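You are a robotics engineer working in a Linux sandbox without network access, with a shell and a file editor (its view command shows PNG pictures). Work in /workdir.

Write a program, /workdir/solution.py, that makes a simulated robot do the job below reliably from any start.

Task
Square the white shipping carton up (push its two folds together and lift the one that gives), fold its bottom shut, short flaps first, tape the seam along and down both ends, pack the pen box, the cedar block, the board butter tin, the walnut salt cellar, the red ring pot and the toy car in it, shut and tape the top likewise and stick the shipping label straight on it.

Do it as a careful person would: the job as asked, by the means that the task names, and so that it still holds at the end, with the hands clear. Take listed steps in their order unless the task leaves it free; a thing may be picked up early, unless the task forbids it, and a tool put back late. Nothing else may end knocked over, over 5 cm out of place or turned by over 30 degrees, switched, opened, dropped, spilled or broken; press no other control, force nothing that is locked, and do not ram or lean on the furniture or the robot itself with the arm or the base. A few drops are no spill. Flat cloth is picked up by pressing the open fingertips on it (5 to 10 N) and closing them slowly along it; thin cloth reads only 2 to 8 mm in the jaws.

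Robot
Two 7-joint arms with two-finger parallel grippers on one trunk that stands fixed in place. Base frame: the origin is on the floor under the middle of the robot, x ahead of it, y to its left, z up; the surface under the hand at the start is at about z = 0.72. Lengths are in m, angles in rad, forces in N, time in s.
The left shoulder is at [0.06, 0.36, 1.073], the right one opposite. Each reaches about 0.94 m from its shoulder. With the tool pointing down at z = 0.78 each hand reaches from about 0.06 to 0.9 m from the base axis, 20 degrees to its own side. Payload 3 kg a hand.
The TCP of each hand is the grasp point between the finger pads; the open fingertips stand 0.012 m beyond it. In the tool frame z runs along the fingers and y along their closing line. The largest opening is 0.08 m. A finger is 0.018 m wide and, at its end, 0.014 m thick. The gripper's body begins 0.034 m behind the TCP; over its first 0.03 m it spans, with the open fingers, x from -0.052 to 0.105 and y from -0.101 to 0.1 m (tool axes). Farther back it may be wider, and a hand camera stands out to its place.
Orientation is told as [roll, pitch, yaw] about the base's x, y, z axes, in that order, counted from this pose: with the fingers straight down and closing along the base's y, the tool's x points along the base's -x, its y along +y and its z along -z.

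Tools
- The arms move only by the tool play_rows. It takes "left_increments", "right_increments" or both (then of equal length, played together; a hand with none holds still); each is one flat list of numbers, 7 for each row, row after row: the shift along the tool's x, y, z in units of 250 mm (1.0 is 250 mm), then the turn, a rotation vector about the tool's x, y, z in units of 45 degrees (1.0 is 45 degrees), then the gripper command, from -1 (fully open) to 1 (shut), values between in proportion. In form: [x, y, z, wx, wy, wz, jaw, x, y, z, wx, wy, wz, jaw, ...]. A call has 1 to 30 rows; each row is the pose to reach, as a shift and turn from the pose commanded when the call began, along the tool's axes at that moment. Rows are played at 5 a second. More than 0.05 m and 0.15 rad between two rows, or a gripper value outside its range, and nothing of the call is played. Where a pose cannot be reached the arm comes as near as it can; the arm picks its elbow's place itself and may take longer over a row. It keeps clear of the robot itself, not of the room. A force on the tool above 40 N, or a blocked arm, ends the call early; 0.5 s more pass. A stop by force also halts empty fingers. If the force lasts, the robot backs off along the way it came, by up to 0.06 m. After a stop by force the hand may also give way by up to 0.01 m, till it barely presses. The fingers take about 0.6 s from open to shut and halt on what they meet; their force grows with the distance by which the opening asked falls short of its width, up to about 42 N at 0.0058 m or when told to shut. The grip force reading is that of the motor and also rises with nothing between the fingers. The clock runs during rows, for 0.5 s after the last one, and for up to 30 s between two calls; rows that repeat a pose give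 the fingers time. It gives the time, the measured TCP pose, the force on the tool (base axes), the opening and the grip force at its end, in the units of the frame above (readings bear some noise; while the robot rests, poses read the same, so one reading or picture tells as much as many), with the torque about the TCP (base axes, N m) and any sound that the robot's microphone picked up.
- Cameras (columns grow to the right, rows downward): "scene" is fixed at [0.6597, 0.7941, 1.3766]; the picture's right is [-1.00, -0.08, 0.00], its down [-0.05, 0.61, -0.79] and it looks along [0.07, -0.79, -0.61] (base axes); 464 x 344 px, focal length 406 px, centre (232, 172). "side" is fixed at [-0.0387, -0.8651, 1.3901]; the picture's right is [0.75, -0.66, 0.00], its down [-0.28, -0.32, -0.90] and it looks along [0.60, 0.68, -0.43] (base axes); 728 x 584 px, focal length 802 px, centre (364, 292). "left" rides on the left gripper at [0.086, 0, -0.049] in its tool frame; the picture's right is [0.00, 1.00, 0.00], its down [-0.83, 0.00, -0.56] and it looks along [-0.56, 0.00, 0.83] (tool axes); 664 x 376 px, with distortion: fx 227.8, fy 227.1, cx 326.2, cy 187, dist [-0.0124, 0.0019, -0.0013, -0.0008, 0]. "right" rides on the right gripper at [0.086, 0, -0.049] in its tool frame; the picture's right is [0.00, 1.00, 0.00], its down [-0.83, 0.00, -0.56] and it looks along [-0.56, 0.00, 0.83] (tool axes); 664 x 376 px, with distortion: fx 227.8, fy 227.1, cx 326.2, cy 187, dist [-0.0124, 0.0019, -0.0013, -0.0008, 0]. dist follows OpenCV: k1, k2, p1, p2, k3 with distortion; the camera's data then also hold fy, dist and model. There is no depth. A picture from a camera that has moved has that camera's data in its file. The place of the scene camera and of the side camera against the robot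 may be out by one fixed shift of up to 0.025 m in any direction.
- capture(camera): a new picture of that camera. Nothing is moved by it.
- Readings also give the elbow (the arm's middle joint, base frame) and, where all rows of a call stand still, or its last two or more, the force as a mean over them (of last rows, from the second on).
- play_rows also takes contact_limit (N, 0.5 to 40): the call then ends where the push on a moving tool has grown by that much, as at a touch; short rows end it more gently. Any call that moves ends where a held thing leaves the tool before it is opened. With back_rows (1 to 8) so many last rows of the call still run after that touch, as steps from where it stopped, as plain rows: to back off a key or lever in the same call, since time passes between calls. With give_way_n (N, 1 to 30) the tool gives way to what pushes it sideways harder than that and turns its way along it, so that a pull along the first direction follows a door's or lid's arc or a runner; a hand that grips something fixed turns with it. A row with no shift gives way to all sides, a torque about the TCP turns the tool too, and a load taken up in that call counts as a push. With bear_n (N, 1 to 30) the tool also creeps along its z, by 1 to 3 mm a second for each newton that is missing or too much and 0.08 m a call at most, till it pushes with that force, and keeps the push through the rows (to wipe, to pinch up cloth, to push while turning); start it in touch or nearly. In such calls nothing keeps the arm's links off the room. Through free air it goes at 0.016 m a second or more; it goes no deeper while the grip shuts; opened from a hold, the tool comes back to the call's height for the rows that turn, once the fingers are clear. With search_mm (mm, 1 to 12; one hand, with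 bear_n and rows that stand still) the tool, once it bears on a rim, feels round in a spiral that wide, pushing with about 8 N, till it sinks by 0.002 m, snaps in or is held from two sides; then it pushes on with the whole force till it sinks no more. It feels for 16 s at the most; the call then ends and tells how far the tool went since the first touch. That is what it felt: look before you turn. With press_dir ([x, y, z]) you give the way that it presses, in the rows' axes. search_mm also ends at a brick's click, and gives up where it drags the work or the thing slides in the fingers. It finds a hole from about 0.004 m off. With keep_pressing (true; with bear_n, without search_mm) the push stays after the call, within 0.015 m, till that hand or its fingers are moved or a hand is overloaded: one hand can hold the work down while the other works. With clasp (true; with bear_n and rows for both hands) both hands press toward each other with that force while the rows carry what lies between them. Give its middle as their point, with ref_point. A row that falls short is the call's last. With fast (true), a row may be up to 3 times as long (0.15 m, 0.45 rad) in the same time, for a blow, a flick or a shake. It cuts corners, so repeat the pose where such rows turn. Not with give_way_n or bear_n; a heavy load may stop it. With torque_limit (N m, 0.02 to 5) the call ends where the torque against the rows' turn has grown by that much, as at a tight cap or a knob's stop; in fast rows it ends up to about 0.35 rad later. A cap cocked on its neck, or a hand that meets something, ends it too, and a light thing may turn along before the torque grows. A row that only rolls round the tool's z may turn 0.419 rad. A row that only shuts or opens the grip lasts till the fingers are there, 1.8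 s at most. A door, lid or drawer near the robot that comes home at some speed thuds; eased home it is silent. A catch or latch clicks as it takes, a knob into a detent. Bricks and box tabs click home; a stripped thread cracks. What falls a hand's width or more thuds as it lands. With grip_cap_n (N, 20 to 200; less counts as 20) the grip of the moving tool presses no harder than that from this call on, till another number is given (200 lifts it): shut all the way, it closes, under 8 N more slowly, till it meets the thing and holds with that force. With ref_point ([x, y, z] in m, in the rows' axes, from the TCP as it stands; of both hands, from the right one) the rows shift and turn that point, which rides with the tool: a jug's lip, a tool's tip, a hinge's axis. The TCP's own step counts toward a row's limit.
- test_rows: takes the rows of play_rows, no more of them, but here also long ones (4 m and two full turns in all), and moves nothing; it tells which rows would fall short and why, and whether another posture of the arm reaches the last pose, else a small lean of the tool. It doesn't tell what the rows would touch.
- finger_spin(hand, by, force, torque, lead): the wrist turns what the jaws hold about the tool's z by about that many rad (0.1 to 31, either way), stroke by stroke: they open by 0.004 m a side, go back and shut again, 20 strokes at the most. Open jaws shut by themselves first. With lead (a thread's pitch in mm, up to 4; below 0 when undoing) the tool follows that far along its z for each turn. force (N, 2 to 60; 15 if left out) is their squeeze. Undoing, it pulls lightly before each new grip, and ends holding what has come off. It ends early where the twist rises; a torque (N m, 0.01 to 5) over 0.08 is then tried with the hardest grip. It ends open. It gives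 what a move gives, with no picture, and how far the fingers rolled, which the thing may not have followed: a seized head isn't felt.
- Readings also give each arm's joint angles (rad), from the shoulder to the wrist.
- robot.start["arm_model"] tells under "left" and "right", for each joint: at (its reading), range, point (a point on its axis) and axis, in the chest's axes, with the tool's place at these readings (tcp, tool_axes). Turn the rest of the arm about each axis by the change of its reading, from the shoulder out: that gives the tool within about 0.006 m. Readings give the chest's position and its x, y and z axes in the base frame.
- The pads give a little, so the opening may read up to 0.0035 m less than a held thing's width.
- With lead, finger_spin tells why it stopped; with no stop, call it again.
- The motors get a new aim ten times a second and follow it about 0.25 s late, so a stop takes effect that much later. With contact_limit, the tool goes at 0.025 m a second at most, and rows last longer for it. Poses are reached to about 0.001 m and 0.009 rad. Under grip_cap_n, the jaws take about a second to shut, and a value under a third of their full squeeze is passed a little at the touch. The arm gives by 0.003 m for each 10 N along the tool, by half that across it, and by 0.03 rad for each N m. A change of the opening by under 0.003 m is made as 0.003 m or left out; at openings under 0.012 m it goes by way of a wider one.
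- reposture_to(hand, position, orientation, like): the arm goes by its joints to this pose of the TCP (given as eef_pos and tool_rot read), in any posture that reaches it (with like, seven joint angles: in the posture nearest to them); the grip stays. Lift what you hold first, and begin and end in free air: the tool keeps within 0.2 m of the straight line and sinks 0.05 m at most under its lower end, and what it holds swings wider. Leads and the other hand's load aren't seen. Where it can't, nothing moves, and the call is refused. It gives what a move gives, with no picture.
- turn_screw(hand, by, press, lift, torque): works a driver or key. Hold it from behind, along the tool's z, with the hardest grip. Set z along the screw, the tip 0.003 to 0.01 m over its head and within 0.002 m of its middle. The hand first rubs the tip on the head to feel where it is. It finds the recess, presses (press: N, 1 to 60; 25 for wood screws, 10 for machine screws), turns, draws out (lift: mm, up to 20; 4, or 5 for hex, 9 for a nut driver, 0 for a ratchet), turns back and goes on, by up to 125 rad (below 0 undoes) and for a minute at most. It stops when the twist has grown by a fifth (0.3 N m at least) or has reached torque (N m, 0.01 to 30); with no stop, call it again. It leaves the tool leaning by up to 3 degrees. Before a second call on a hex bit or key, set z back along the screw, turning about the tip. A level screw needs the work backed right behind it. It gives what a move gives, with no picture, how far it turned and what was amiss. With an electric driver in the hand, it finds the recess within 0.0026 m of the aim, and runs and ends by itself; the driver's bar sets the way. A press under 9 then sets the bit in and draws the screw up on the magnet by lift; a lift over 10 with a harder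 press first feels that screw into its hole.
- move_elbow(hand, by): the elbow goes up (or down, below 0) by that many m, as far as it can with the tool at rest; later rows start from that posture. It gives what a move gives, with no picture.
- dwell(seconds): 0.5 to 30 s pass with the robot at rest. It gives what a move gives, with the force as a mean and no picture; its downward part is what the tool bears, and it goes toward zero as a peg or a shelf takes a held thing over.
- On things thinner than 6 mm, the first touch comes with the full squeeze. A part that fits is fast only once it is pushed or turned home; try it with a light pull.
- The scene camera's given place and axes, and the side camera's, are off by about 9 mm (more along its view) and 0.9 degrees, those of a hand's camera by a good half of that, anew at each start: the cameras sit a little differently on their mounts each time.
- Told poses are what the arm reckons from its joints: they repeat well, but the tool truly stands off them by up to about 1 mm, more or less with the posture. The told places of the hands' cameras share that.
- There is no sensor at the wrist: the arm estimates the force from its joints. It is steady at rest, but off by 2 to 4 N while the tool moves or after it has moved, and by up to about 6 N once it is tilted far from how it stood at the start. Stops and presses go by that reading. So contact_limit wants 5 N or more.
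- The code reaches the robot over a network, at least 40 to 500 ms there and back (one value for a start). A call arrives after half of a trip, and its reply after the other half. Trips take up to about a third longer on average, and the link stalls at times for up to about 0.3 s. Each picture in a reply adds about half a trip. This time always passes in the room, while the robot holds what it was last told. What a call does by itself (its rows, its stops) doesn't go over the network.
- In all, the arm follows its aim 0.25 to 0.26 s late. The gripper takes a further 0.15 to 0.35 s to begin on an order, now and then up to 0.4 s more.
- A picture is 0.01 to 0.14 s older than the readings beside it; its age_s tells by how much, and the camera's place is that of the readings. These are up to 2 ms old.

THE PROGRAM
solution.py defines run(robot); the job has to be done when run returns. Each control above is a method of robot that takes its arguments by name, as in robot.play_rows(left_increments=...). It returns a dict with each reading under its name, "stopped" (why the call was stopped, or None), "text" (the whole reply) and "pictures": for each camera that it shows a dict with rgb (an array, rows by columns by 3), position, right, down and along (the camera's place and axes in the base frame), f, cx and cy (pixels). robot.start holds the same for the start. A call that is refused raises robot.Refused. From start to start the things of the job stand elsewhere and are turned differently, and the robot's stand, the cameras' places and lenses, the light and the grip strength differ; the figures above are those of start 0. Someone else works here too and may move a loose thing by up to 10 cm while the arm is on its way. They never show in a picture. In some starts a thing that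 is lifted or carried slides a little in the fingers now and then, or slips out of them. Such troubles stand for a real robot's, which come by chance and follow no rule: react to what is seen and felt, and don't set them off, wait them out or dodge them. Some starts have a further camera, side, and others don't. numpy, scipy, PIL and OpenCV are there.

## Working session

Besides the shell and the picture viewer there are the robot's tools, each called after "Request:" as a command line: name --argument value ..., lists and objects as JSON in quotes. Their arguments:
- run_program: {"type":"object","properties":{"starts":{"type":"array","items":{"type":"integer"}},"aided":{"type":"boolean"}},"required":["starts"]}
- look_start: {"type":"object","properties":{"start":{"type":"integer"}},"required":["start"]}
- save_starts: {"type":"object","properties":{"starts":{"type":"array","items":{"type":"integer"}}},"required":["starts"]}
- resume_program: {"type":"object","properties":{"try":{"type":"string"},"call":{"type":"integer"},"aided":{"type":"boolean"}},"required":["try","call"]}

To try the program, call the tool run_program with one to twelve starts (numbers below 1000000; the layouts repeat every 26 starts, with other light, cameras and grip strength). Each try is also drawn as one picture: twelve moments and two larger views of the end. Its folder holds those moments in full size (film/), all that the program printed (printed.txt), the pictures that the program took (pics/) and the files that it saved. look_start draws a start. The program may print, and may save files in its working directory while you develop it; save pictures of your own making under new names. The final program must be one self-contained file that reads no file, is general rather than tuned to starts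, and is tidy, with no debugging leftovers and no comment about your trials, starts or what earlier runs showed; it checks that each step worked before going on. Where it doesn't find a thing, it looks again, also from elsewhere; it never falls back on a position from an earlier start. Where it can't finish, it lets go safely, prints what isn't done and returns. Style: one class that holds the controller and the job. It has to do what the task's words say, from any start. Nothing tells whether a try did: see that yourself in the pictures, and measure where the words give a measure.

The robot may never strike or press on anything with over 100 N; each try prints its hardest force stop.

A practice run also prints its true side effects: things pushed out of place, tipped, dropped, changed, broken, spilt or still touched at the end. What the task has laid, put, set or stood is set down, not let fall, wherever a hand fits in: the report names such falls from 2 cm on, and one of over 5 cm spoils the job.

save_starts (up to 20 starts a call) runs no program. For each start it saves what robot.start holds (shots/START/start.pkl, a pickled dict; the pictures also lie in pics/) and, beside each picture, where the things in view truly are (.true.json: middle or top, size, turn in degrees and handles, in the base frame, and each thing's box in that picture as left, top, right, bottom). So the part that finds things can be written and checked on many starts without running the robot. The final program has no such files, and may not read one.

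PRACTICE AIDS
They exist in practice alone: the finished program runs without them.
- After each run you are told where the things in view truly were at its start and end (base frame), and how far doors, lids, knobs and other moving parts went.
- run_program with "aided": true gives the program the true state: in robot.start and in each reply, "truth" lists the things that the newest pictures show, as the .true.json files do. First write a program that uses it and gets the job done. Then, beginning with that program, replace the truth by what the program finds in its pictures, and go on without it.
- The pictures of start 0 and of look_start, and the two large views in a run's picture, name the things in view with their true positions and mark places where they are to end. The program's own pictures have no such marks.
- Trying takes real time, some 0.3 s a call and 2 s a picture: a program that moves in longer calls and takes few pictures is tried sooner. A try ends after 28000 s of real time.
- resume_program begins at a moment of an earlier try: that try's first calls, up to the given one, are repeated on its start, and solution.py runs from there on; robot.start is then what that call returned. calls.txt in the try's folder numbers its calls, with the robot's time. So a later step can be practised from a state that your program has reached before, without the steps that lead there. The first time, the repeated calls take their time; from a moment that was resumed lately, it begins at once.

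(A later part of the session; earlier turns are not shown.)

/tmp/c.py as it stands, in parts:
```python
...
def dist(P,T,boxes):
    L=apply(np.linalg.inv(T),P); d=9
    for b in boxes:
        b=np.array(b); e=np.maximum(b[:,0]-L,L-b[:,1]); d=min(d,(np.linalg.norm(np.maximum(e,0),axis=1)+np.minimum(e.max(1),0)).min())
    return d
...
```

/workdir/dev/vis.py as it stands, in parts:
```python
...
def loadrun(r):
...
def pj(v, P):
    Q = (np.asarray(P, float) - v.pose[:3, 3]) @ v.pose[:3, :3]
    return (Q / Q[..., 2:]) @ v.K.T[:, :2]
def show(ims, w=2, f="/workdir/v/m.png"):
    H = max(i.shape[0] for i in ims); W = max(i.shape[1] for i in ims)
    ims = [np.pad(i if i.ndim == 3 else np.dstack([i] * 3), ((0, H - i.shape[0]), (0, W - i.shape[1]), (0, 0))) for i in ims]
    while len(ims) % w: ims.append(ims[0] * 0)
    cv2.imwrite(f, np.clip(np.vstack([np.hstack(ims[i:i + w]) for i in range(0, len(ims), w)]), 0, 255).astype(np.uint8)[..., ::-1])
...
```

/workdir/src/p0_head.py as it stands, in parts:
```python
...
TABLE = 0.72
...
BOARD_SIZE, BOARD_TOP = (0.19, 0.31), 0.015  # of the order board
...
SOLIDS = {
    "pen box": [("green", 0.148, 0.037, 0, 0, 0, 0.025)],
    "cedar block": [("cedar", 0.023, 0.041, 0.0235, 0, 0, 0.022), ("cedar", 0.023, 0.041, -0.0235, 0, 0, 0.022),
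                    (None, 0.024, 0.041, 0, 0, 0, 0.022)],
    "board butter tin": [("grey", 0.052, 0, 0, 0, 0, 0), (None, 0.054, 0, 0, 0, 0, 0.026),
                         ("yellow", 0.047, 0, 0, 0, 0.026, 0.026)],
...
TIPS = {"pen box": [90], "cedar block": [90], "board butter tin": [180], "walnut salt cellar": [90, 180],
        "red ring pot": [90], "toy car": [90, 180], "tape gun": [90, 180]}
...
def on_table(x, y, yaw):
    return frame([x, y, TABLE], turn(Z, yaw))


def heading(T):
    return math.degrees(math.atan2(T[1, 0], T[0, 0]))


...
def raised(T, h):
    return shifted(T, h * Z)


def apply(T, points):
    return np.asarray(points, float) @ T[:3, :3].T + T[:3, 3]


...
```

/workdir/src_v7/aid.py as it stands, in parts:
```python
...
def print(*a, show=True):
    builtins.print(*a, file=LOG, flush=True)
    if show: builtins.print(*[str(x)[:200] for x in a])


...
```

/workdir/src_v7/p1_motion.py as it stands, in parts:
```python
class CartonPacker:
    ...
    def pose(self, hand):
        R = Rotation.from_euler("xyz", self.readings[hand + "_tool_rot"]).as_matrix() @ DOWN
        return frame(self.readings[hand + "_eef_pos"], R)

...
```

```bash
cd /workdir
show(){ awk "/^== $2 /,/^== $(($2+1)) /" runs/096_start$1/log.txt; }; for s in 150 132; do echo "--$s"; show $s 14 | tail -34 | grep -E "spot walnut|pick:1343|lower|set_down|push_aside|STOP" | cut -c1-125; done; echo "--139"; show 139 14 | grep -E "spot walnut|pick:1343|push_aside" | tail -9 | cut -c1-125; cd dev; python3 - <<'E'
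from vis import *
ims=[]
for run,name,step in (("096_start135","board butter tin","butter"),("096_start138","board butter tin","butter"),("096_start132","cedar block","cedar")):
    job,out=loadrun(run)
    vs=[o for o in out if step in o["step"] and name in o["T"] and o["T"][name].get("tilt",0)>60 and "sight" in " ".join(o["where"])][1:5]
    for o in vs:
        u,v=pj(o["view"],o["T"][name]["centre"]).astype(int)
        im=np.pad(o["view"].rgb,((60,60),(60,60),(0,0)))[max(v+10,0):v+110,max(u+10,0):u+110]
        ims.append(cv2.resize(im,(250,250),interpolation=cv2.INTER_CUBIC) if im.size else np.zeros((250,250,3),np.uint8))
    ims+= [np.zeros((250,250,3),np.uint8)]*(4-len(vs))
show(ims,4)
E
```

```text
--150
[377 702s] pick:1343 | l [0.745,0.038,0.75] e[-0.0,0.3,0.1] F[-1,-1,4] g0.0370 
[378 703s] pick:1343 | l [0.745,0.038,0.75] e[-0.0,0.3,0.1] F[-1,-1,4] g0.0370 
[389 729s] set_down:1367 | l [0.665,-0.106,0.932] e[0.1,-0.1,-0.1] F[1,-1,0] g0.0370 
[390 736s] lower:1359 | l [0.683,-0.11,0.771] e[-0.3,-0.1,-0.9] F[-1,0,0] g0.0370 
[391 737s] lower:1360 | l [0.683,-0.11,0.758] e[-0.1,-0.1,0.2] F[-2,0,1] g0.0370 
[392 738s] set_down:1372 | l [0.683,-0.11,0.757] e[-0.2,0.0,0.1] F[-2,-1,1] g0.0370 
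[393 739s] set_down:1376 | l [0.683,-0.11,0.757] e[-0.2,0.0,0.1] F[-2,-1,1] g0.0450 
[394 741s] set_down:1379 | l [0.678,-0.109,0.808] e[-0.0,-0.2,0.0] F[0,-1,0] g0.0530 
[395 744s] push_aside:1386 | l [0.678,-0.109,0.808] e[-0.1,-0.3,0.0] F[0,0,0] g0.0000 
[396 746s] push_aside:1387 | l [0.635,-0.1,0.808] e[0.0,0.0,0.0] F[1,-1,-2] g0.0000 
[397 747s] push_aside:1388 | l [0.635,-0.101,0.79] e[-0.2,-0.2,0.4] F[-2,-2,0] g0.0000 
[398 750s] push_aside:1389 | l [0.678,-0.108,0.779] e[-0.3,0.2,-0.5] F[-2,0,0] g0.0000 
[399 754s] push_aside:1391 | l [0.683,-0.11,0.792] e[4.9,-0.8,12.7] F[-1,2,14] g0.0766 
[400 755s] push_aside:1392 | l [0.666,-0.107,0.789] e[1.4,-0.2,5.4] F[-1,-1,9] g0.0494 
--132
[443 841s] pick:1343 | l [0.676,0.035,0.75] e[-0.0,0.0,0.0] F[-1,0,-1] g0.0371 
[444 842s] pick:1343 | l [0.676,0.035,0.75] e[-0.0,0.0,0.0] F[-1,0,-1] g0.0371 
[455 870s] set_down:1367 | l [0.665,-0.106,0.933] e[0.8,-0.5,0.5] F[-1,1,-2] g0.0371 
[456 878s] lower:1359 | l [0.683,-0.109,0.772] e[0.0,-0.2,-0.3] F[-1,0,0] g0.0371 
[457 879s] lower:1360 | l [0.684,-0.108,0.757] e[0.1,0.4,0.1] F[0,1,0] g0.0371 
[458 880s] set_down:1372 | l [0.684,-0.108,0.758] e[0.1,0.4,0.2] F[0,1,0] g0.0371 
[459 881s] set_down:1376 | l [0.684,-0.108,0.758] e[0.1,0.4,0.2] F[0,1,0] g0.0450 
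[460 884s] set_down:1379 | l [0.679,-0.108,0.809] e[0.6,0.1,0.1] F[-2,0,-2] g0.0529 
[461 887s] push_aside:1386 | l [0.679,-0.108,0.808] e[0.5,0.1,-0.1] F[-2,0,-1] g0.0004 
[462 888s] push_aside:1387 | l [0.636,-0.1,0.808] e[0.3,-0.2,0.0] F[0,0,1] g0.0004 
[463 890s] push_aside:1388 | l [0.635,-0.1,0.79] e[0.1,-0.4,0.0] F[-2,2,0] g0.0004 
[464 893s] push_aside:1389 | l [0.678,-0.108,0.779] e[-0.4,-0.4,-0.3] F[-3,0,1] g0.0000 
[465 896s] push_aside:1391 | l [0.684,-0.11,0.792] e[5.5,-1.3,12.5] F[-2,1,17] g0.0767 
[466 897s] push_aside:1392 | l [0.666,-0.106,0.788] e[1.8,-0.6,4.6] F[0,0,6] g0.0464 
--139
   spot walnut salt cellar 0.77 [0.6974 0.0862 0.72  ] 111.3 tip90 ([0.697, 0.088, 0.747], 111.0, 89)
[568 1010s] pick:1343 | l [0.696,0.09,0.75] e[-0.1,0.6,-0.0] F[2,1,0] g0.0370 
[569 1011s] pick:1343 | l [0.696,0.09,0.75] e[-0.1,0.6,-0.0] F[2,1,0] g0.0370 
[586 1052s] push_aside:1386 | l [0.678,-0.109,0.808] e[-0.1,0.0,0.0] F[1,-1,-1] g0.0000 
[587 1053s] push_aside:1387 | l [0.635,-0.101,0.809] e[0.2,-0.0,0.4] F[1,1,2] g0.0000 
[588 1054s] push_aside:1388 | l [0.635,-0.101,0.79] e[0.0,-0.2,0.3] F[0,0,1] g0.0000 
[589 1058s] push_aside:1389 | l [0.68,-0.11,0.786] e[2.0,-0.4,6.9] F[-1,2,10] g0.0000 
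[590 1060s] push_aside:1391 | l [0.678,-0.109,0.78] e[0.0,-0.3,0.1] F[2,0,-1] g0.0770 
[591 1061s] push_aside:1392 | l [0.664,-0.106,0.783] e[-0.2,-0.1,-0.6] F[1,-1,1] g0.0489 
```

View /workdir/v/m.png

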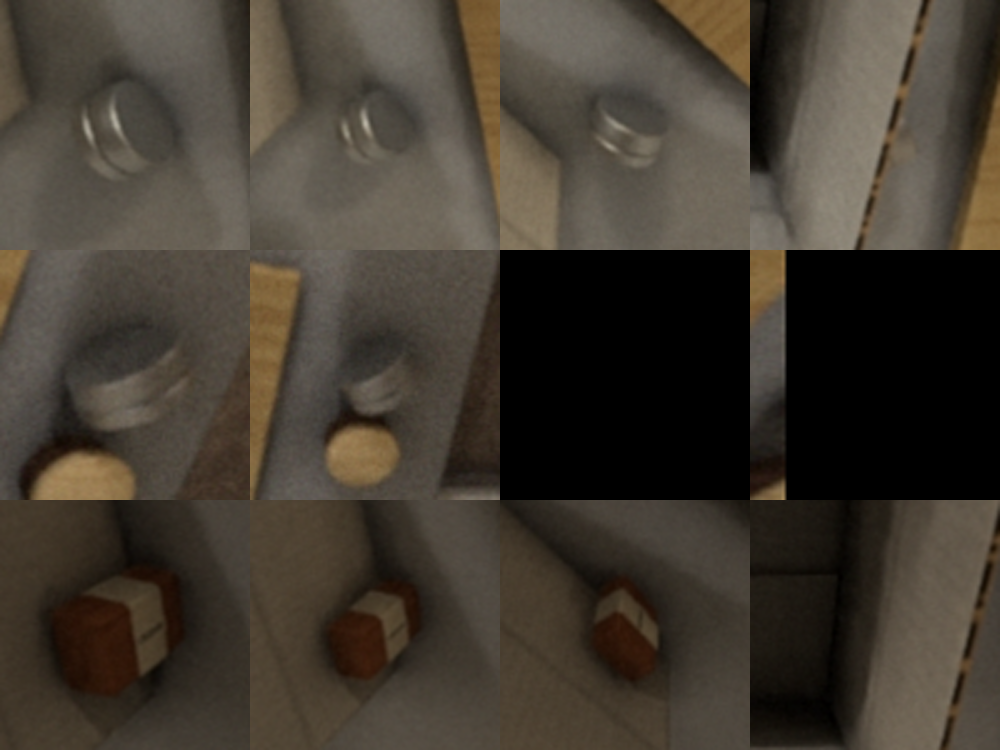

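```bash
cd /workdir/dev && cat > tinrim.py <<'E'
from vis import *
import warnings; warnings.simplefilter("ignore")
name="board butter tin"
variant=sys.argv[1]
if variant=="body": SOLIDS[name][1]=("grey",)+SOLIDS[name][1][1:]
TIPS[name]=[90,180]
for run in ("096_start135","096_start138","096_start137","096_start142"):
    job,out=loadrun(run); job.tries=1
    seen=set()
    for o in out:
        if o["view"].hand!="left" or "butter" not in o["step"] or not any(w.startswith(("sight","home_in")) for w in o["where"]): continue
        t=o["T"].get(name)
        key=(tuple(o["view"].pose[:3,3].round(2)), t and tuple(np.round(t["centre"],2)))
        if key in seen: continue
        seen.add(key)
        eye=o["view"].pose; near=eye[:3,3]+eye[:3,2]*(TABLE-eye[2,3])/eye[2,2]
        close=any(w.startswith("home_in") for w in o["where"])
        near=on_table(*(t["centre"][:2] if close and t else near[:2]),-90)
        res=[]
        for tip in (0,90,180):
            TIPS[name]=[tip]
            match=partial(job.match,o["view"],name,tip)
            T=match(raised(near,BOARD_TOP),0.06 if close else 0.24,range(0,360,10),0.003).pose
            if any(2*np.abs(apply(np.linalg.inv(job.board),T[:3,3])[:2])>BOARD_SIZE): T=raised(T,-BOARD_TOP)
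            T=match(T,0.02,np.arange(-8,9,4),0.0015).pose
            s=match(T,0.004,np.arange(-3,3.1,0.75),0.0007)
            res.append(f"{tip}: {s.score:.2f} d{1000*math.dist(s.pose[:2,3],t['centre'][:2]) if t else -1:4.0f} h{heading(s.pose):5.0f}")
        print(run[-3:],o["call"],"close" if close else "look ",t and (t["yaw"],t.get("tilt")),*res,sep=" | ")
E
(timeout 500 python3 tinrim.py plain > /tmp/a.txt 2>&1 &) ; timeout 500 python3 tinrim.py body > /tmp/b.txt 2>&1; sleep 5; cat /tmp/a.txt; echo; cat /tmp/b.txt; grep -n "def edge_directions" -A12 ../src/p2z_fit.py; grep -n "def likeness" -A8 ../src/p2z_fit.py
```

```text
135 | 500 | look  | (-54.0, 0) | 0: 0.99 d   3 h  -90 | 90: 0.31 d   3 h  -79 | 180: 0.30 d 439 h  -90
135 | 503 | close | (-54.0, 0) | 0: 0.97 d   2 h  -90 | 90: 0.28 d  57 h  180 | 180: 0.26 d  57 h  -90
135 | 527 | look  | (25.0, 86) | 0: 0.00 d 211 h  -90 | 90: 0.25 d   9 h   39 | 180: 0.34 d  12 h  -90
135 | 530 | look  | (25.0, 86) | 0: 0.00 d 295 h  -90 | 90: 0.08 d 235 h  101 | 180: 0.28 d  16 h  -90
135 | 536 | look  | (25.0, 86) | 0: 0.00 d 126 h  -90 | 90: 0.29 d 253 h  -23 | 180: 0.29 d   4 h  -90
135 | 539 | look  | (25.0, 86) | 0: 0.00 d 344 h  -90 | 90: 0.26 d 394 h   68 | 180: 0.26 d 212 h  -90
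135 | 542 | look  | (25.0, 86) | 0: 0.02 d 529 h  -90 | 90: 0.23 d 206 h   -9 | 180: 0.28 d 209 h  -90
138 | 389 | look  | (-99.0, 0) | 0: 0.98 d   2 h  -90 | 90: 0.30 d   5 h  -79 | 180: 0.25 d 318 h  -90
138 | 392 | close | (-99.0, 0) | 0: 0.98 d   4 h  -90 | 90: 0.27 d  14 h  175 | 180: 0.17 d  59 h  -90
138 | 416 | look  | (-57.0, 86) | 0: 0.00 d 405 h  -90 | 90: 0.27 d 329 h   63 | 180: 0.23 d  11 h  -90
138 | 419 | look  | (-57.0, 86) | 0: 0.00 d 437 h  -90 | 90: 0.17 d  57 h  164 | 180: 0.27 d 329 h  -90
138 | 425 | look  | (-57.0, 86) | 0: 0.00 d 146 h  -90 | 90: 0.21 d 410 h   37 | 180: 0.22 d 376 h  -90
138 | 428 | look  | (-57.0, 86) | 0: 0.00 d 296 h  -90 | 90: 0.27 d 771 h   79 | 180: 0.18 d 531 h  -90
138 | 431 | look  | (-57.0, 86) | 0: 0.00 d1002 h  -90 | 90: 0.18 d 503 h  -10 | 180: 0.20 d 517 h  -90
138 | 474 | look  | (-57.0, 86) | 0: 0.00 d 404 h  -90 | 90: 0.30 d   4 h  128 | 180: 0.23 d   5 h  -90
137 | 491 | look  | (-45.0, 0) | 0: 0.96 d   1 h  -90 | 90: 0.32 d   8 h  -79 | 180: 0.21 d 439 h  -90
137 | 494 | close | (-45.0, 0) | 0: 0.95 d   2 h  -90 | 90: 0.21 d  54 h -177 | 180: 0.19 d  57 h  -90
137 | 518 | look  | (-100.0, 180) | 0: 0.00 d 468 h  -90 | 90: 0.24 d   4 h   79 | 180: 0.57 d   5 h  -90
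137 | 521 | look  | (-100.0, 180) | 0: 0.00 d 472 h  -90 | 90: 0.26 d 416 h   91 | 180: 0.26 d 461 h  -90
137 | 527 | close | (-100.0, 180) | 0: 0.00 d  30 h  -90 | 90: 0.00 d  95 h   79 | 180: 0.62 d   2 h  -90
142 | 314 | look  | (-90.0, 0) | 0: 0.94 d   0 h  -90 | 90: 0.43 d   9 h  -88 | 180: 0.24 d 280 h  -90
142 | 317 | close | (-90.0, 0) | 0: 0.98 d   2 h  -90 | 90: 0.26 d   6 h    5 | 180: 0.15 d  68 h  -90
142 | 341 | look  | (-79.0, 19) | 0: 0.48 d   5 h  -90 | 90: 0.20 d 426 h   58 | 180: 0.24 d 150 h  -90
142 | 344 | look  | (-79.0, 19) | 0: 0.66 d   7 h  -90 | 90: 0.00 d  81 h   91 | 180: 0.32 d 345 h  -90
142 | 361 | close | (-79.0, 19) | 0: 0.57 d  13 h  -90 | 90: 0.36 d   5 h  -62 | 180: 0.11 d  52 h  -90

135 | 500 | look  | (-54.0, 0) | 0: 0.70 d   2 h  -90 | 90: 0.13 d  64 h   -1 | 180: 0.31 d 439 h  -90
135 | 503 | close | (-54.0, 0) | 0: 0.71 d   2 h  -90 | 90: 0.06 d  46 h -101 | 180: 0.13 d  14 h  -90
135 | 527 | look  | (25.0, 86) | 0: 0.15 d  11 h  -90 | 90: 0.22 d 293 h   21 | 180: 0.36 d  12 h  -90
135 | 530 | look  | (25.0, 86) | 0: 0.14 d  13 h  -90 | 90: 0.06 d 371 h   -9 | 180: 0.29 d  16 h  -90
135 | 536 | look  | (25.0, 86) | 0: 0.10 d   6 h  -90 | 90: 0.29 d   5 h   31 | 180: 0.30 d   4 h  -90
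135 | 539 | look  | (25.0, 86) | 0: 0.18 d 357 h  -90 | 90: 0.42 d 376 h  147 | 180: 0.36 d 356 h  -90
135 | 542 | look  | (25.0, 86) | 0: 0.10 d 211 h  -90 | 90: 0.30 d 211 h   79 | 180: 0.29 d 209 h  -90
138 | 389 | look  | (-99.0, 0) | 0: 0.67 d   2 h  -90 | 90: 0.16 d   4 h  -79 | 180: 0.26 d 316 h  -90
138 | 392 | close | (-99.0, 0) | 0: 0.69 d   4 h  -90 | 90: 0.08 d  32 h  -87 | 180: 0.17 d  59 h  -90
138 | 416 | look  | (-57.0, 86) | 0: 0.07 d 239 h  -90 | 90: 0.32 d  60 h  163 | 180: 0.21 d 366 h  -90
138 | 419 | look  | (-57.0, 86) | 0: 0.13 d 314 h  -90 | 90: 0.08 d  53 h   -6 | 180: 0.27 d 329 h  -90
138 | 425 | look  | (-57.0, 86) | 0: 0.09 d 370 h  -90 | 90: 0.09 d 392 h   55 | 180: 0.21 d 377 h  -90
138 | 428 | look  | (-57.0, 86) | 0: 0.10 d 755 h  -90 | 90: 0.09 d 348 h  -15 | 180: 0.23 d 770 h  -90
138 | 431 | look  | (-57.0, 86) | 0: 0.06 d 520 h  -90 | 90: 0.26 d 502 h  -10 | 180: 0.20 d 517 h  -90
138 | 474 | look  | (-57.0, 86) | 0: 0.07 d 236 h  -90 | 90: 0.13 d  50 h   -5 | 180: 0.23 d   5 h  -90
137 | 491 | look  | (-45.0, 0) | 0: 0.69 d   1 h  -90 | 90: 0.14 d 118 h    4 | 180: 0.22 d 439 h  -90
137 | 494 | close | (-45.0, 0) | 0: 0.71 d   3 h  -90 | 90: 0.14 d  35 h -101 | 180: 0.15 d  14 h  -90
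137 | 518 | look  | (-100.0, 180) | 0: 0.16 d   1 h  -90 | 90: 0.28 d 182 h   20 | 180: 0.55 d   5 h  -90
137 | 521 | look  | (-100.0, 180) | 0: 0.12 d 185 h  -90 | 90: 0.14 d 203 h    9 | 180: 0.26 d 461 h  -90
137 | 527 | close | (-100.0, 180) | 0: 0.18 d   3 h  -90 | 90: 0.18 d  68 h   80 | 180: 0.56 d   2 h  -90
142 | 314 | look  | (-90.0, 0) | 0: 0.53 d   1 h  -90 | 90: 0.18 d 261 h   -1 | 180: 0.25 d 239 h  -90
142 | 317 | close | (-90.0, 0) | 0: 0.60 d   3 h  -90 | 90: 0.11 d  65 h  173 | 180: 0.10 d  68 h  -90
142 | 341 | look  | (-79.0, 19) | 0: 0.39 d   9 h  -90 | 90: 0.13 d  58 h    8 | 180: 0.25 d 150 h  -90
142 | 344 | look  | (-79.0, 19) | 0: 0.50 d   6 h  -90 | 90: 0.21 d  52 h    0 | 180: 0.32 d 345 h  -90
142 | 361 | close | (-79.0, 19) | 0: 0.39 d   2 h  -90 | 90: 0.22 d  55 h   91 | 180: 0.10 d   5 h  -90
267:    def edge_directions(image, step, faint):
268-        """Cosine and sine of twice the edges' angles, fading where the change over a millimetre is faint."""
269-        smooth = cv2.GaussianBlur(np.float32(image), (0, 0), 0.0012 / step)
270-        gx, gy = (np.atleast_3d(cv2.Sobel(smooth, -1, dx, 1 - dx)) / (8000 * step) for dx in (1, 0))
271-        xx, yy, xy = (gx * gx).sum(2), (gy * gy).sum(2), (gx * gy).sum(2)
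272-        return np.dstack([xx - yy, 2 * xy]) / (xx + yy + faint ** 2)[..., None]
273-
274-    @staticmethod
275-    def hulls(name, tip):
276-        """The colour and the corners of each solid of a thing that lies tipped over by that angle."""
277-        hulls = []
278-        for colour, length, width, u, v, low, high in SOLIDS[name]:
279-            rim = ([(a * length / 2, b * width / 2) for a in (1, -1) for b in (1, -1)] if width
261:    def likeness(tones, colour):
262-        low, high = np.transpose(TONES[colour])
263-        inside = np.minimum(tones - low, high - tones) / [0.3, 0.07, 0.09]
264-        return np.prod(np.clip(0.5 + inside, 0, 1), -1).astype(np.float32)
265-
266-    @staticmethod
267-    def edge_directions(image, step, faint):
268-        """Cosine and sine of twice the edges' angles, fading where the change over a millimetre is faint."""
269-        smooth = cv2.GaussianBlur(np.float32(image), (0, 0), 0.0012 / step)
```

```bash
cd /workdir; ls; ls src keep dev exp; cmp solution.py keep/solution_091.py; wc -l src/*
```

```text
__pycache__
build.py
dev
exp
keep
mk.sh
mont.py
pics
runs
shots
solution.py
src
src_old
src_v2
src_v3
src_v4
src_v5
src_v6
src_v7
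start0
v
dev:
base.py
boxtest.py
cam.py
cellar.py
cellar2.py
cellar3.py
cellar4.py
cellar5.py
cellar6.py
e1.py
e10.py
e11.py
e12.py
e13.py
e14.py
e15.py
e16.py
e17.py
e18.py
e19.py
e2.py
e3.py
e4.py
e5.py
e6.py
e7.py
e8.py
e9.py
ed.py
edge.py
edge2.py
edge3.py
fake.py
falsepos.py
fitsolid.py
goodviews.pkl
ground.py
guneval.py
gunview.py
hand.py
k20.py
k21.py
k22.py
k23.py
k24.py
kin.py
lay.py
lay2.py
mkstate.py
off1.py
offline.py
over.py
push.py
reachmap.py
shares.py
shots.py
shut.py
slips.py
spot.py
t1.py
tapecheck.py
tapeviews.py
tinrim.py
tipeval.py
tipped.pkl
vis.py
wp.py
wp2.py

exp:
drop.py
edge180.py
edge270.py
edges.py
flip.py
push.py
push2.py
stress.txt
t1.py
t2.py
t3.py
t4.py
t5.py
tries1.txt

keep:
solution_083.py
solution_091.py

src:
aid.py
p0_head.py
p1_motion.py
p2_vision.py
p2z_fit.py
p3_job.py
p4_job.py
p5_job.py
p6_job.py
p7_job.py
p9_run.py
  126 src/aid.py
  194 src/p0_head.py
  167 src/p1_motion.py
   42 src/p2_vision.py
  378 src/p2z_fit.py
  151 src/p3_job.py
   71 src/p4_job.py
  211 src/p5_job.py
  211 src/p6_job.py
  137 src/p7_job.py
    4 src/p9_run.py
 1692 total
```

```bash
cd /workdir; cat src/p6_job.py
```

```text
    # ------------------------------------------------------------------ packing

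    def lookouts(self):
        """Where the left hand looks for goods from: over the order board, then beside the box and over it."""
        x, y = self.box[:2, 3]
        lookouts = [(frame([0.72, 0.22, 0.98], DOWN), (0.77, 0.22)),
                    (frame([0.62, 0.3, 1.05], DOWN), (0.74, 0.28)),
                    (frame([0.68, 0.14, 1.02], turn(Z, -50) @ DOWN), (0.72, 0.12)),
                    (frame([x + 0.03, y, 1.02], turn(Z, heading(self.box)) @ DOWN), (x, y)),
                    (frame([x - 0.03, y - 0.05, 1.0], turn(Z, heading(self.box) - 80) @ DOWN), (x, y))]
        return [(within(lookout, 0.78), on_table(*middle, -90)) for lookout, middle in lookouts]

    def find_board(self):
        board, = self.sight("left", ["order board"], self.lookouts()[1::-1]).values()
        self.board = on_table(*board[:2, 3], wrap(heading(board) + 90, 180) - 90)

    def find_goods(self, name):
        """The poses of this good and of the other unpacked ones."""
        if self.board is None or self.board_rest is not None or self.tries:
            self.find_board()
        others = [other for other in GOODS if other not in self.packed | {name}]
        return self.sight("left", [name] + others, self.lookouts())

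    def measures(self, name):
        """Those of a good as it was last seen: on its side it is as wide as it was high."""
        good = GOODS[name]
        if self.tips[name] != 90:
            return good
        return good._replace(width=good.height, waist=good.height, height=good.width, grasp=0.55 * good.width)

    def over_good(self, name, T, offset=None):
        """The left hand's grasp across a good at T; far from the shoulder it leans outward to reach."""
        good = self.measures(name)
        R = turn(Z, 55 * good.row + wrap(heading(T) - 90 + 35 * good.row, 180)) @ DOWN
        upright = frame(T[:3, 3] + (good.offset if offset is None else offset) * R[:, 0] + good.grasp * Z, R)
        lean = np.interp(from_shoulder(upright), [0.778, 0.81, 0.84], [0, 7, 15])
        return frame(upright[:3, 3], turn(np.cross(outward(upright), Z), lean) @ R)

    def room(self, points, name, T):
        """How far the nearest of these points lies beside a good at T."""
        good, local = self.measures(name), np.abs(apply(np.linalg.inv(T), points)[:, :2])
        if good.length == good.width:
            return np.linalg.norm(local, axis=1).min() - good.width / 2
        return np.max(local - [good.length / 2, good.width / 2], 1).min()

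    def fingers(self, name, T):
        """The corners of the open fingers on either side of a good at T."""
        half = self.measures(name).width / 2 + 0.008
        corners = itertools.product((-0.009, 0.009), (half, half + 0.018, -half, -half - 0.018), [-0.01])
        return apply(self.over_good(name, T), list(corners))

    def roomiest(self, name, places):
        """The fingers' room at a good, and its pose; a round one gets the heading that leaves them most."""
        good, others = self.measures(name), [(other, T) for other, T in places.items() if other != name]
        liked = (0, -40, 40)[self.tries % 3] * good.row
        turns = sorted(range(-90, 90, 15), key=lambda angle: abs(angle - liked)) if good.length == good.width else [0]
        poses = [places[name] @ frame(R=turn(Z, angle)) for angle in turns]
        return max(((min([0.005] + [self.room(self.fingers(name, T), *other) for other in others]), T) for T in poses),
                   key=lambda choice: choice[0])

    def make_way(self, name, places):
        """Bring a good within reach and set aside what is in the way of that or of the fingers. Returns its pose."""
        for _ in GOODS:
            good = self.roomiest(name, places)[1]
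            far, out = from_shoulder(self.over_good(name, good)) > REACH, outward(good)
            drawn = good[:3, 3] + (DRAWN_TO - from_shoulder(good)) * out
            path = [drawn + along * out + across * GOODS[name].length * np.cross(Z, out)
                    for along in np.linspace(-0.07, 0.07, 9) for across in np.linspace(-0.5, 0.5, 9)]
            needed = path if far else self.fingers(name, good)
            in_the_way = [other for other in places if other != name and self.room(needed, other, places[other]) < 0]
            if in_the_way:
                self.set_aside(max(in_the_way, key=lambda other: self.roomiest(other, places)[0]), places)
            elif far:
                self.draw_nearer(name, good)
            else:
                return good
            places = self.find_goods(name)
        raise Trouble(f"the {name} cannot be got at")

    def set_aside(self, name, places):
        spare = max((on_table(*place, -90) for place in SPARE_PLACES),
                    key=lambda T: min(0.09, *(math.dist(T[:2, 3], other[:2, 3]) for other in places.values())))
        self.pick(name, self.roomiest(name, places)[1])
        if not self.put_down("left", self.over_good(name, spare), 0.075):
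            raise Trouble(f"the {name} has left the jaws")

    def draw_nearer(self, name, good):
        """Press the farther fingertip on a good that lies beyond reach and drag it toward the robot."""
        def touch(T, height, opening=0.08):
            across = np.cross(outward(T), Z)
            R = turn(across, np.interp(from_shoulder(T), [0.83, 0.875], [5, 13])) @ aim(-Z, across)
            tip = T[:3, 3] + (self.measures(name).height + height) * Z
            pose = frame(tip - FINGERTIP * R[:, 2] + opening / 2 * R[:, 1], R)
            return within(shifted(pose, 0.003 * outward(T)), 0.833), opening

        good = self.home_in("left", name, good, lambda T: shifted(touch(T, 0.08)[0], -0.04 * outward(T)))
        if good[2, 3] < TABLE + BOARD_TOP / 2 and self.board_rest is None:  # it may push the board ahead of it
            self.board_rest = self.board
        self.move(left=touch(good, 0.04))
        self.move(left=touch(good, 0.008), contact_limit=10)
        self.move(left=touch(good, -0.005), pace=0.003)
        nearer = shifted(good, (DRAWN_TO - from_shoulder(good)) * outward(good))
        self.move(left=touch(nearer, -0.005, 0.05), pace=0.004)
        self.move(left=raised(self.aimed["left"], 0.1))

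    def restore_board(self):
        """Press the open fingertips on the empty order board and slide it back to where it was."""
        self.find_board()
        distance, angle = apart(self.board, self.board_rest)
        if distance < 0.02 and angle < 10:
            self.board_rest = None
            return
        press = frame([0, -0.04, BOARD_TOP + FINGERTIP - 0.005], turn(Z, 180) @ DOWN)
        self.travel(left=raised(self.board @ press, 0.025))
        self.move(left=[self.board @ press, self.board_rest @ press], pace=0.004, twist=2)
        self.move(left=raised(self.aimed["left"], 0.05))

    def pick(self, name, good):
        """Take a good and lift it over its neighbours."""
        good = self.home_in("left", name, good, lambda T: raised(self.over_good(name, T, 0), 0.06))
        grasp, measures = self.over_good(name, good), self.measures(name)
        self.move(left=raised(grasp, 0.035))
        self.grip("left", measures.width + 0.016)
        if self.attempt(left=grasp, contact_limit=10):
            if apart(self.aimed["left"], grasp)[0] > 0.01:
                raise Trouble(f"the fingers do not get round the {name}")
            grasp = raised(self.aimed["left"], 0.002)
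            self.move(left=grasp)
        gap = self.grip("left", 0, grip_cap_n=20)
        if gap < 0.012 or abs(gap - measures.waist) > 0.004 * (1 + self.tries) ** 2:
            raise Trouble(f"the jaws missed the {name}")
        self.unload = partial(self.put_down, "left", grasp)
        self.move(left=raised(grasp, 0.02), pace=0.007)
        self.move(left=raised(grasp, 0.06), pace=0.02)

    def in_box(self, row, height, along=0.0, lean=0.0):
        """The left hand inside the box, with its camera turned away from that row's wall."""
        R = turn(Y, -lean) @ aim(-Z, -row * Y)
        return self.box @ frame([along, row * 0.026 + self.midway(), FLOOR + height], R)

    def lower(self, good, along, lean):
        """Lower the held good at that place till it meets something. Returns how far above the floor that is."""
        at = partial(self.in_box, good.row)
        standing = good.grasp * cos(lean) + good.width / 2 * abs(sin(lean))
        if not self.attempt(left=[at(0.075), at(standing + 0.014, along, lean)], contact_limit=12):
            self.attempt(left=at(standing - 0.001, along, lean), contact_limit=8)
        return self.aimed["left"][2, 3] - at(standing)[2, 3]

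    def set_down(self, name):
        """Carry the held good low to the box, lift it over the flap and stand it in the middle, where the hand fits."""
        good, at, gap = self.measures(name), partial(self.in_box, GOODS[name].row), self.gap("left")
        low, beside = self.lifted("left", at(0.1)[2, 3]), shifted(at(0.225), 0.19 * self.box[:3, 1])
        self.travel(left=[low, raised(beside, low[2, 3] - beside[2, 3]), beside, at(0.225), at(0.205)], pace=0.03)
        along, lean = good.down
        above = self.lower(good, along, lean)
        if above > 0.018:
            above = self.lower(good, along - 0.012 * np.sign(along), lean / 2)
        if self.grip("left", 0) < gap / 2:
            raise Trouble(f"the {name} has left the jaws")
        if above > (0.045 if self.tries else 0.018):
            raise Trouble(f"something is in the way of the {name}")
        self.grip("left", max(good.width, gap) + 0.008)
        self.unload = None
        self.packed.add(name)
        self.move(left=[(raised(self.aimed["left"], 0.003), max(good.width, gap) + 0.016),
                        at(good.height + 0.026, 0.014 * np.sign(good.goal))], pace=0.008, twist=4)

    def push_aside(self, name):
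        """Get the shut fingers behind a good and open them, so that a finger's back pushes it to its end of the box."""
        good, at = self.measures(name), partial(self.in_box, GOODS[name].row)
        end, face, low = np.sign(good.goal), abs(good.goal) - good.width / 2 - 0.018, max(0.024, good.height - 0.003)
        self.grip("left", 0)
        self.move(left=at(good.height + 0.026, *good.behind), pace=0.012, twist=6)
        self.move(left=at(good.height + 0.007, *good.behind), contact_limit=8)
        self.move(left=[at(low, -0.008 * end, -4), at(low, min(face, 0.014) * end, 1.5 * end - 3.5)],
                  pace=0.004, twist=3, contact_limit=14)
        self.move(left=[(self.aimed["left"], opening) for opening in np.linspace(0, 2 * max(face - 0.014, 0), 8)])
        self.move(left=(at(low + 0.004, 0, -2), 0.01), pace=0.01)

    def fetch(self, name, places, cramped):
        """Take a good from where it lies; if that is close beside the box, the box makes way meanwhile."""
        if cramped:
            self.park("left")
            self.drag_box(shifted(self.box, -0.11 * self.box[:3, 1]))
            self.park("right")
            places = self.find_goods(name)
        self.pick(name, self.make_way(name, places))
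        if cramped:
            self.move(left=[self.lifted("left", 0.95), shifted(self.lifted("left", 0.95), 0.2 * Y)], pace=0.03)
            self.drag_box(on_table(*WORKPLACE))
            self.park("right")

    def pack(self, name):
        if not self.stands_at(WORKPLACE):
            self.place_box(WORKPLACE)
            self.find_carton()
        at = partial(self.in_box, GOODS[name].row)
        self.travel(right=PARKED["right"])
        places = self.find_goods(name)
        along, across = np.abs(apply(np.linalg.inv(self.box), places[name][:3, 3])[:2])
        if along < HALF_LENGTH and across < HALF_WIDTH:  # it has slipped into the box
            self.packed.add(name)
            self.travel(left=[self.lifted("left"), (at(0.225), 0)])
            self.move(left=at(0.075), contact_limit=12)
        else:
            self.fetch(name, places, cramped=along < HALF_LENGTH + 0.1 and across < HALF_WIDTH + 0.115)
            self.set_down(name)
        if GOODS[name].behind:
            self.push_aside(name)
        self.move(left=[raised(self.aimed["left"], 0.03), at(0.08), at(0.25)], pace=0.025)
```

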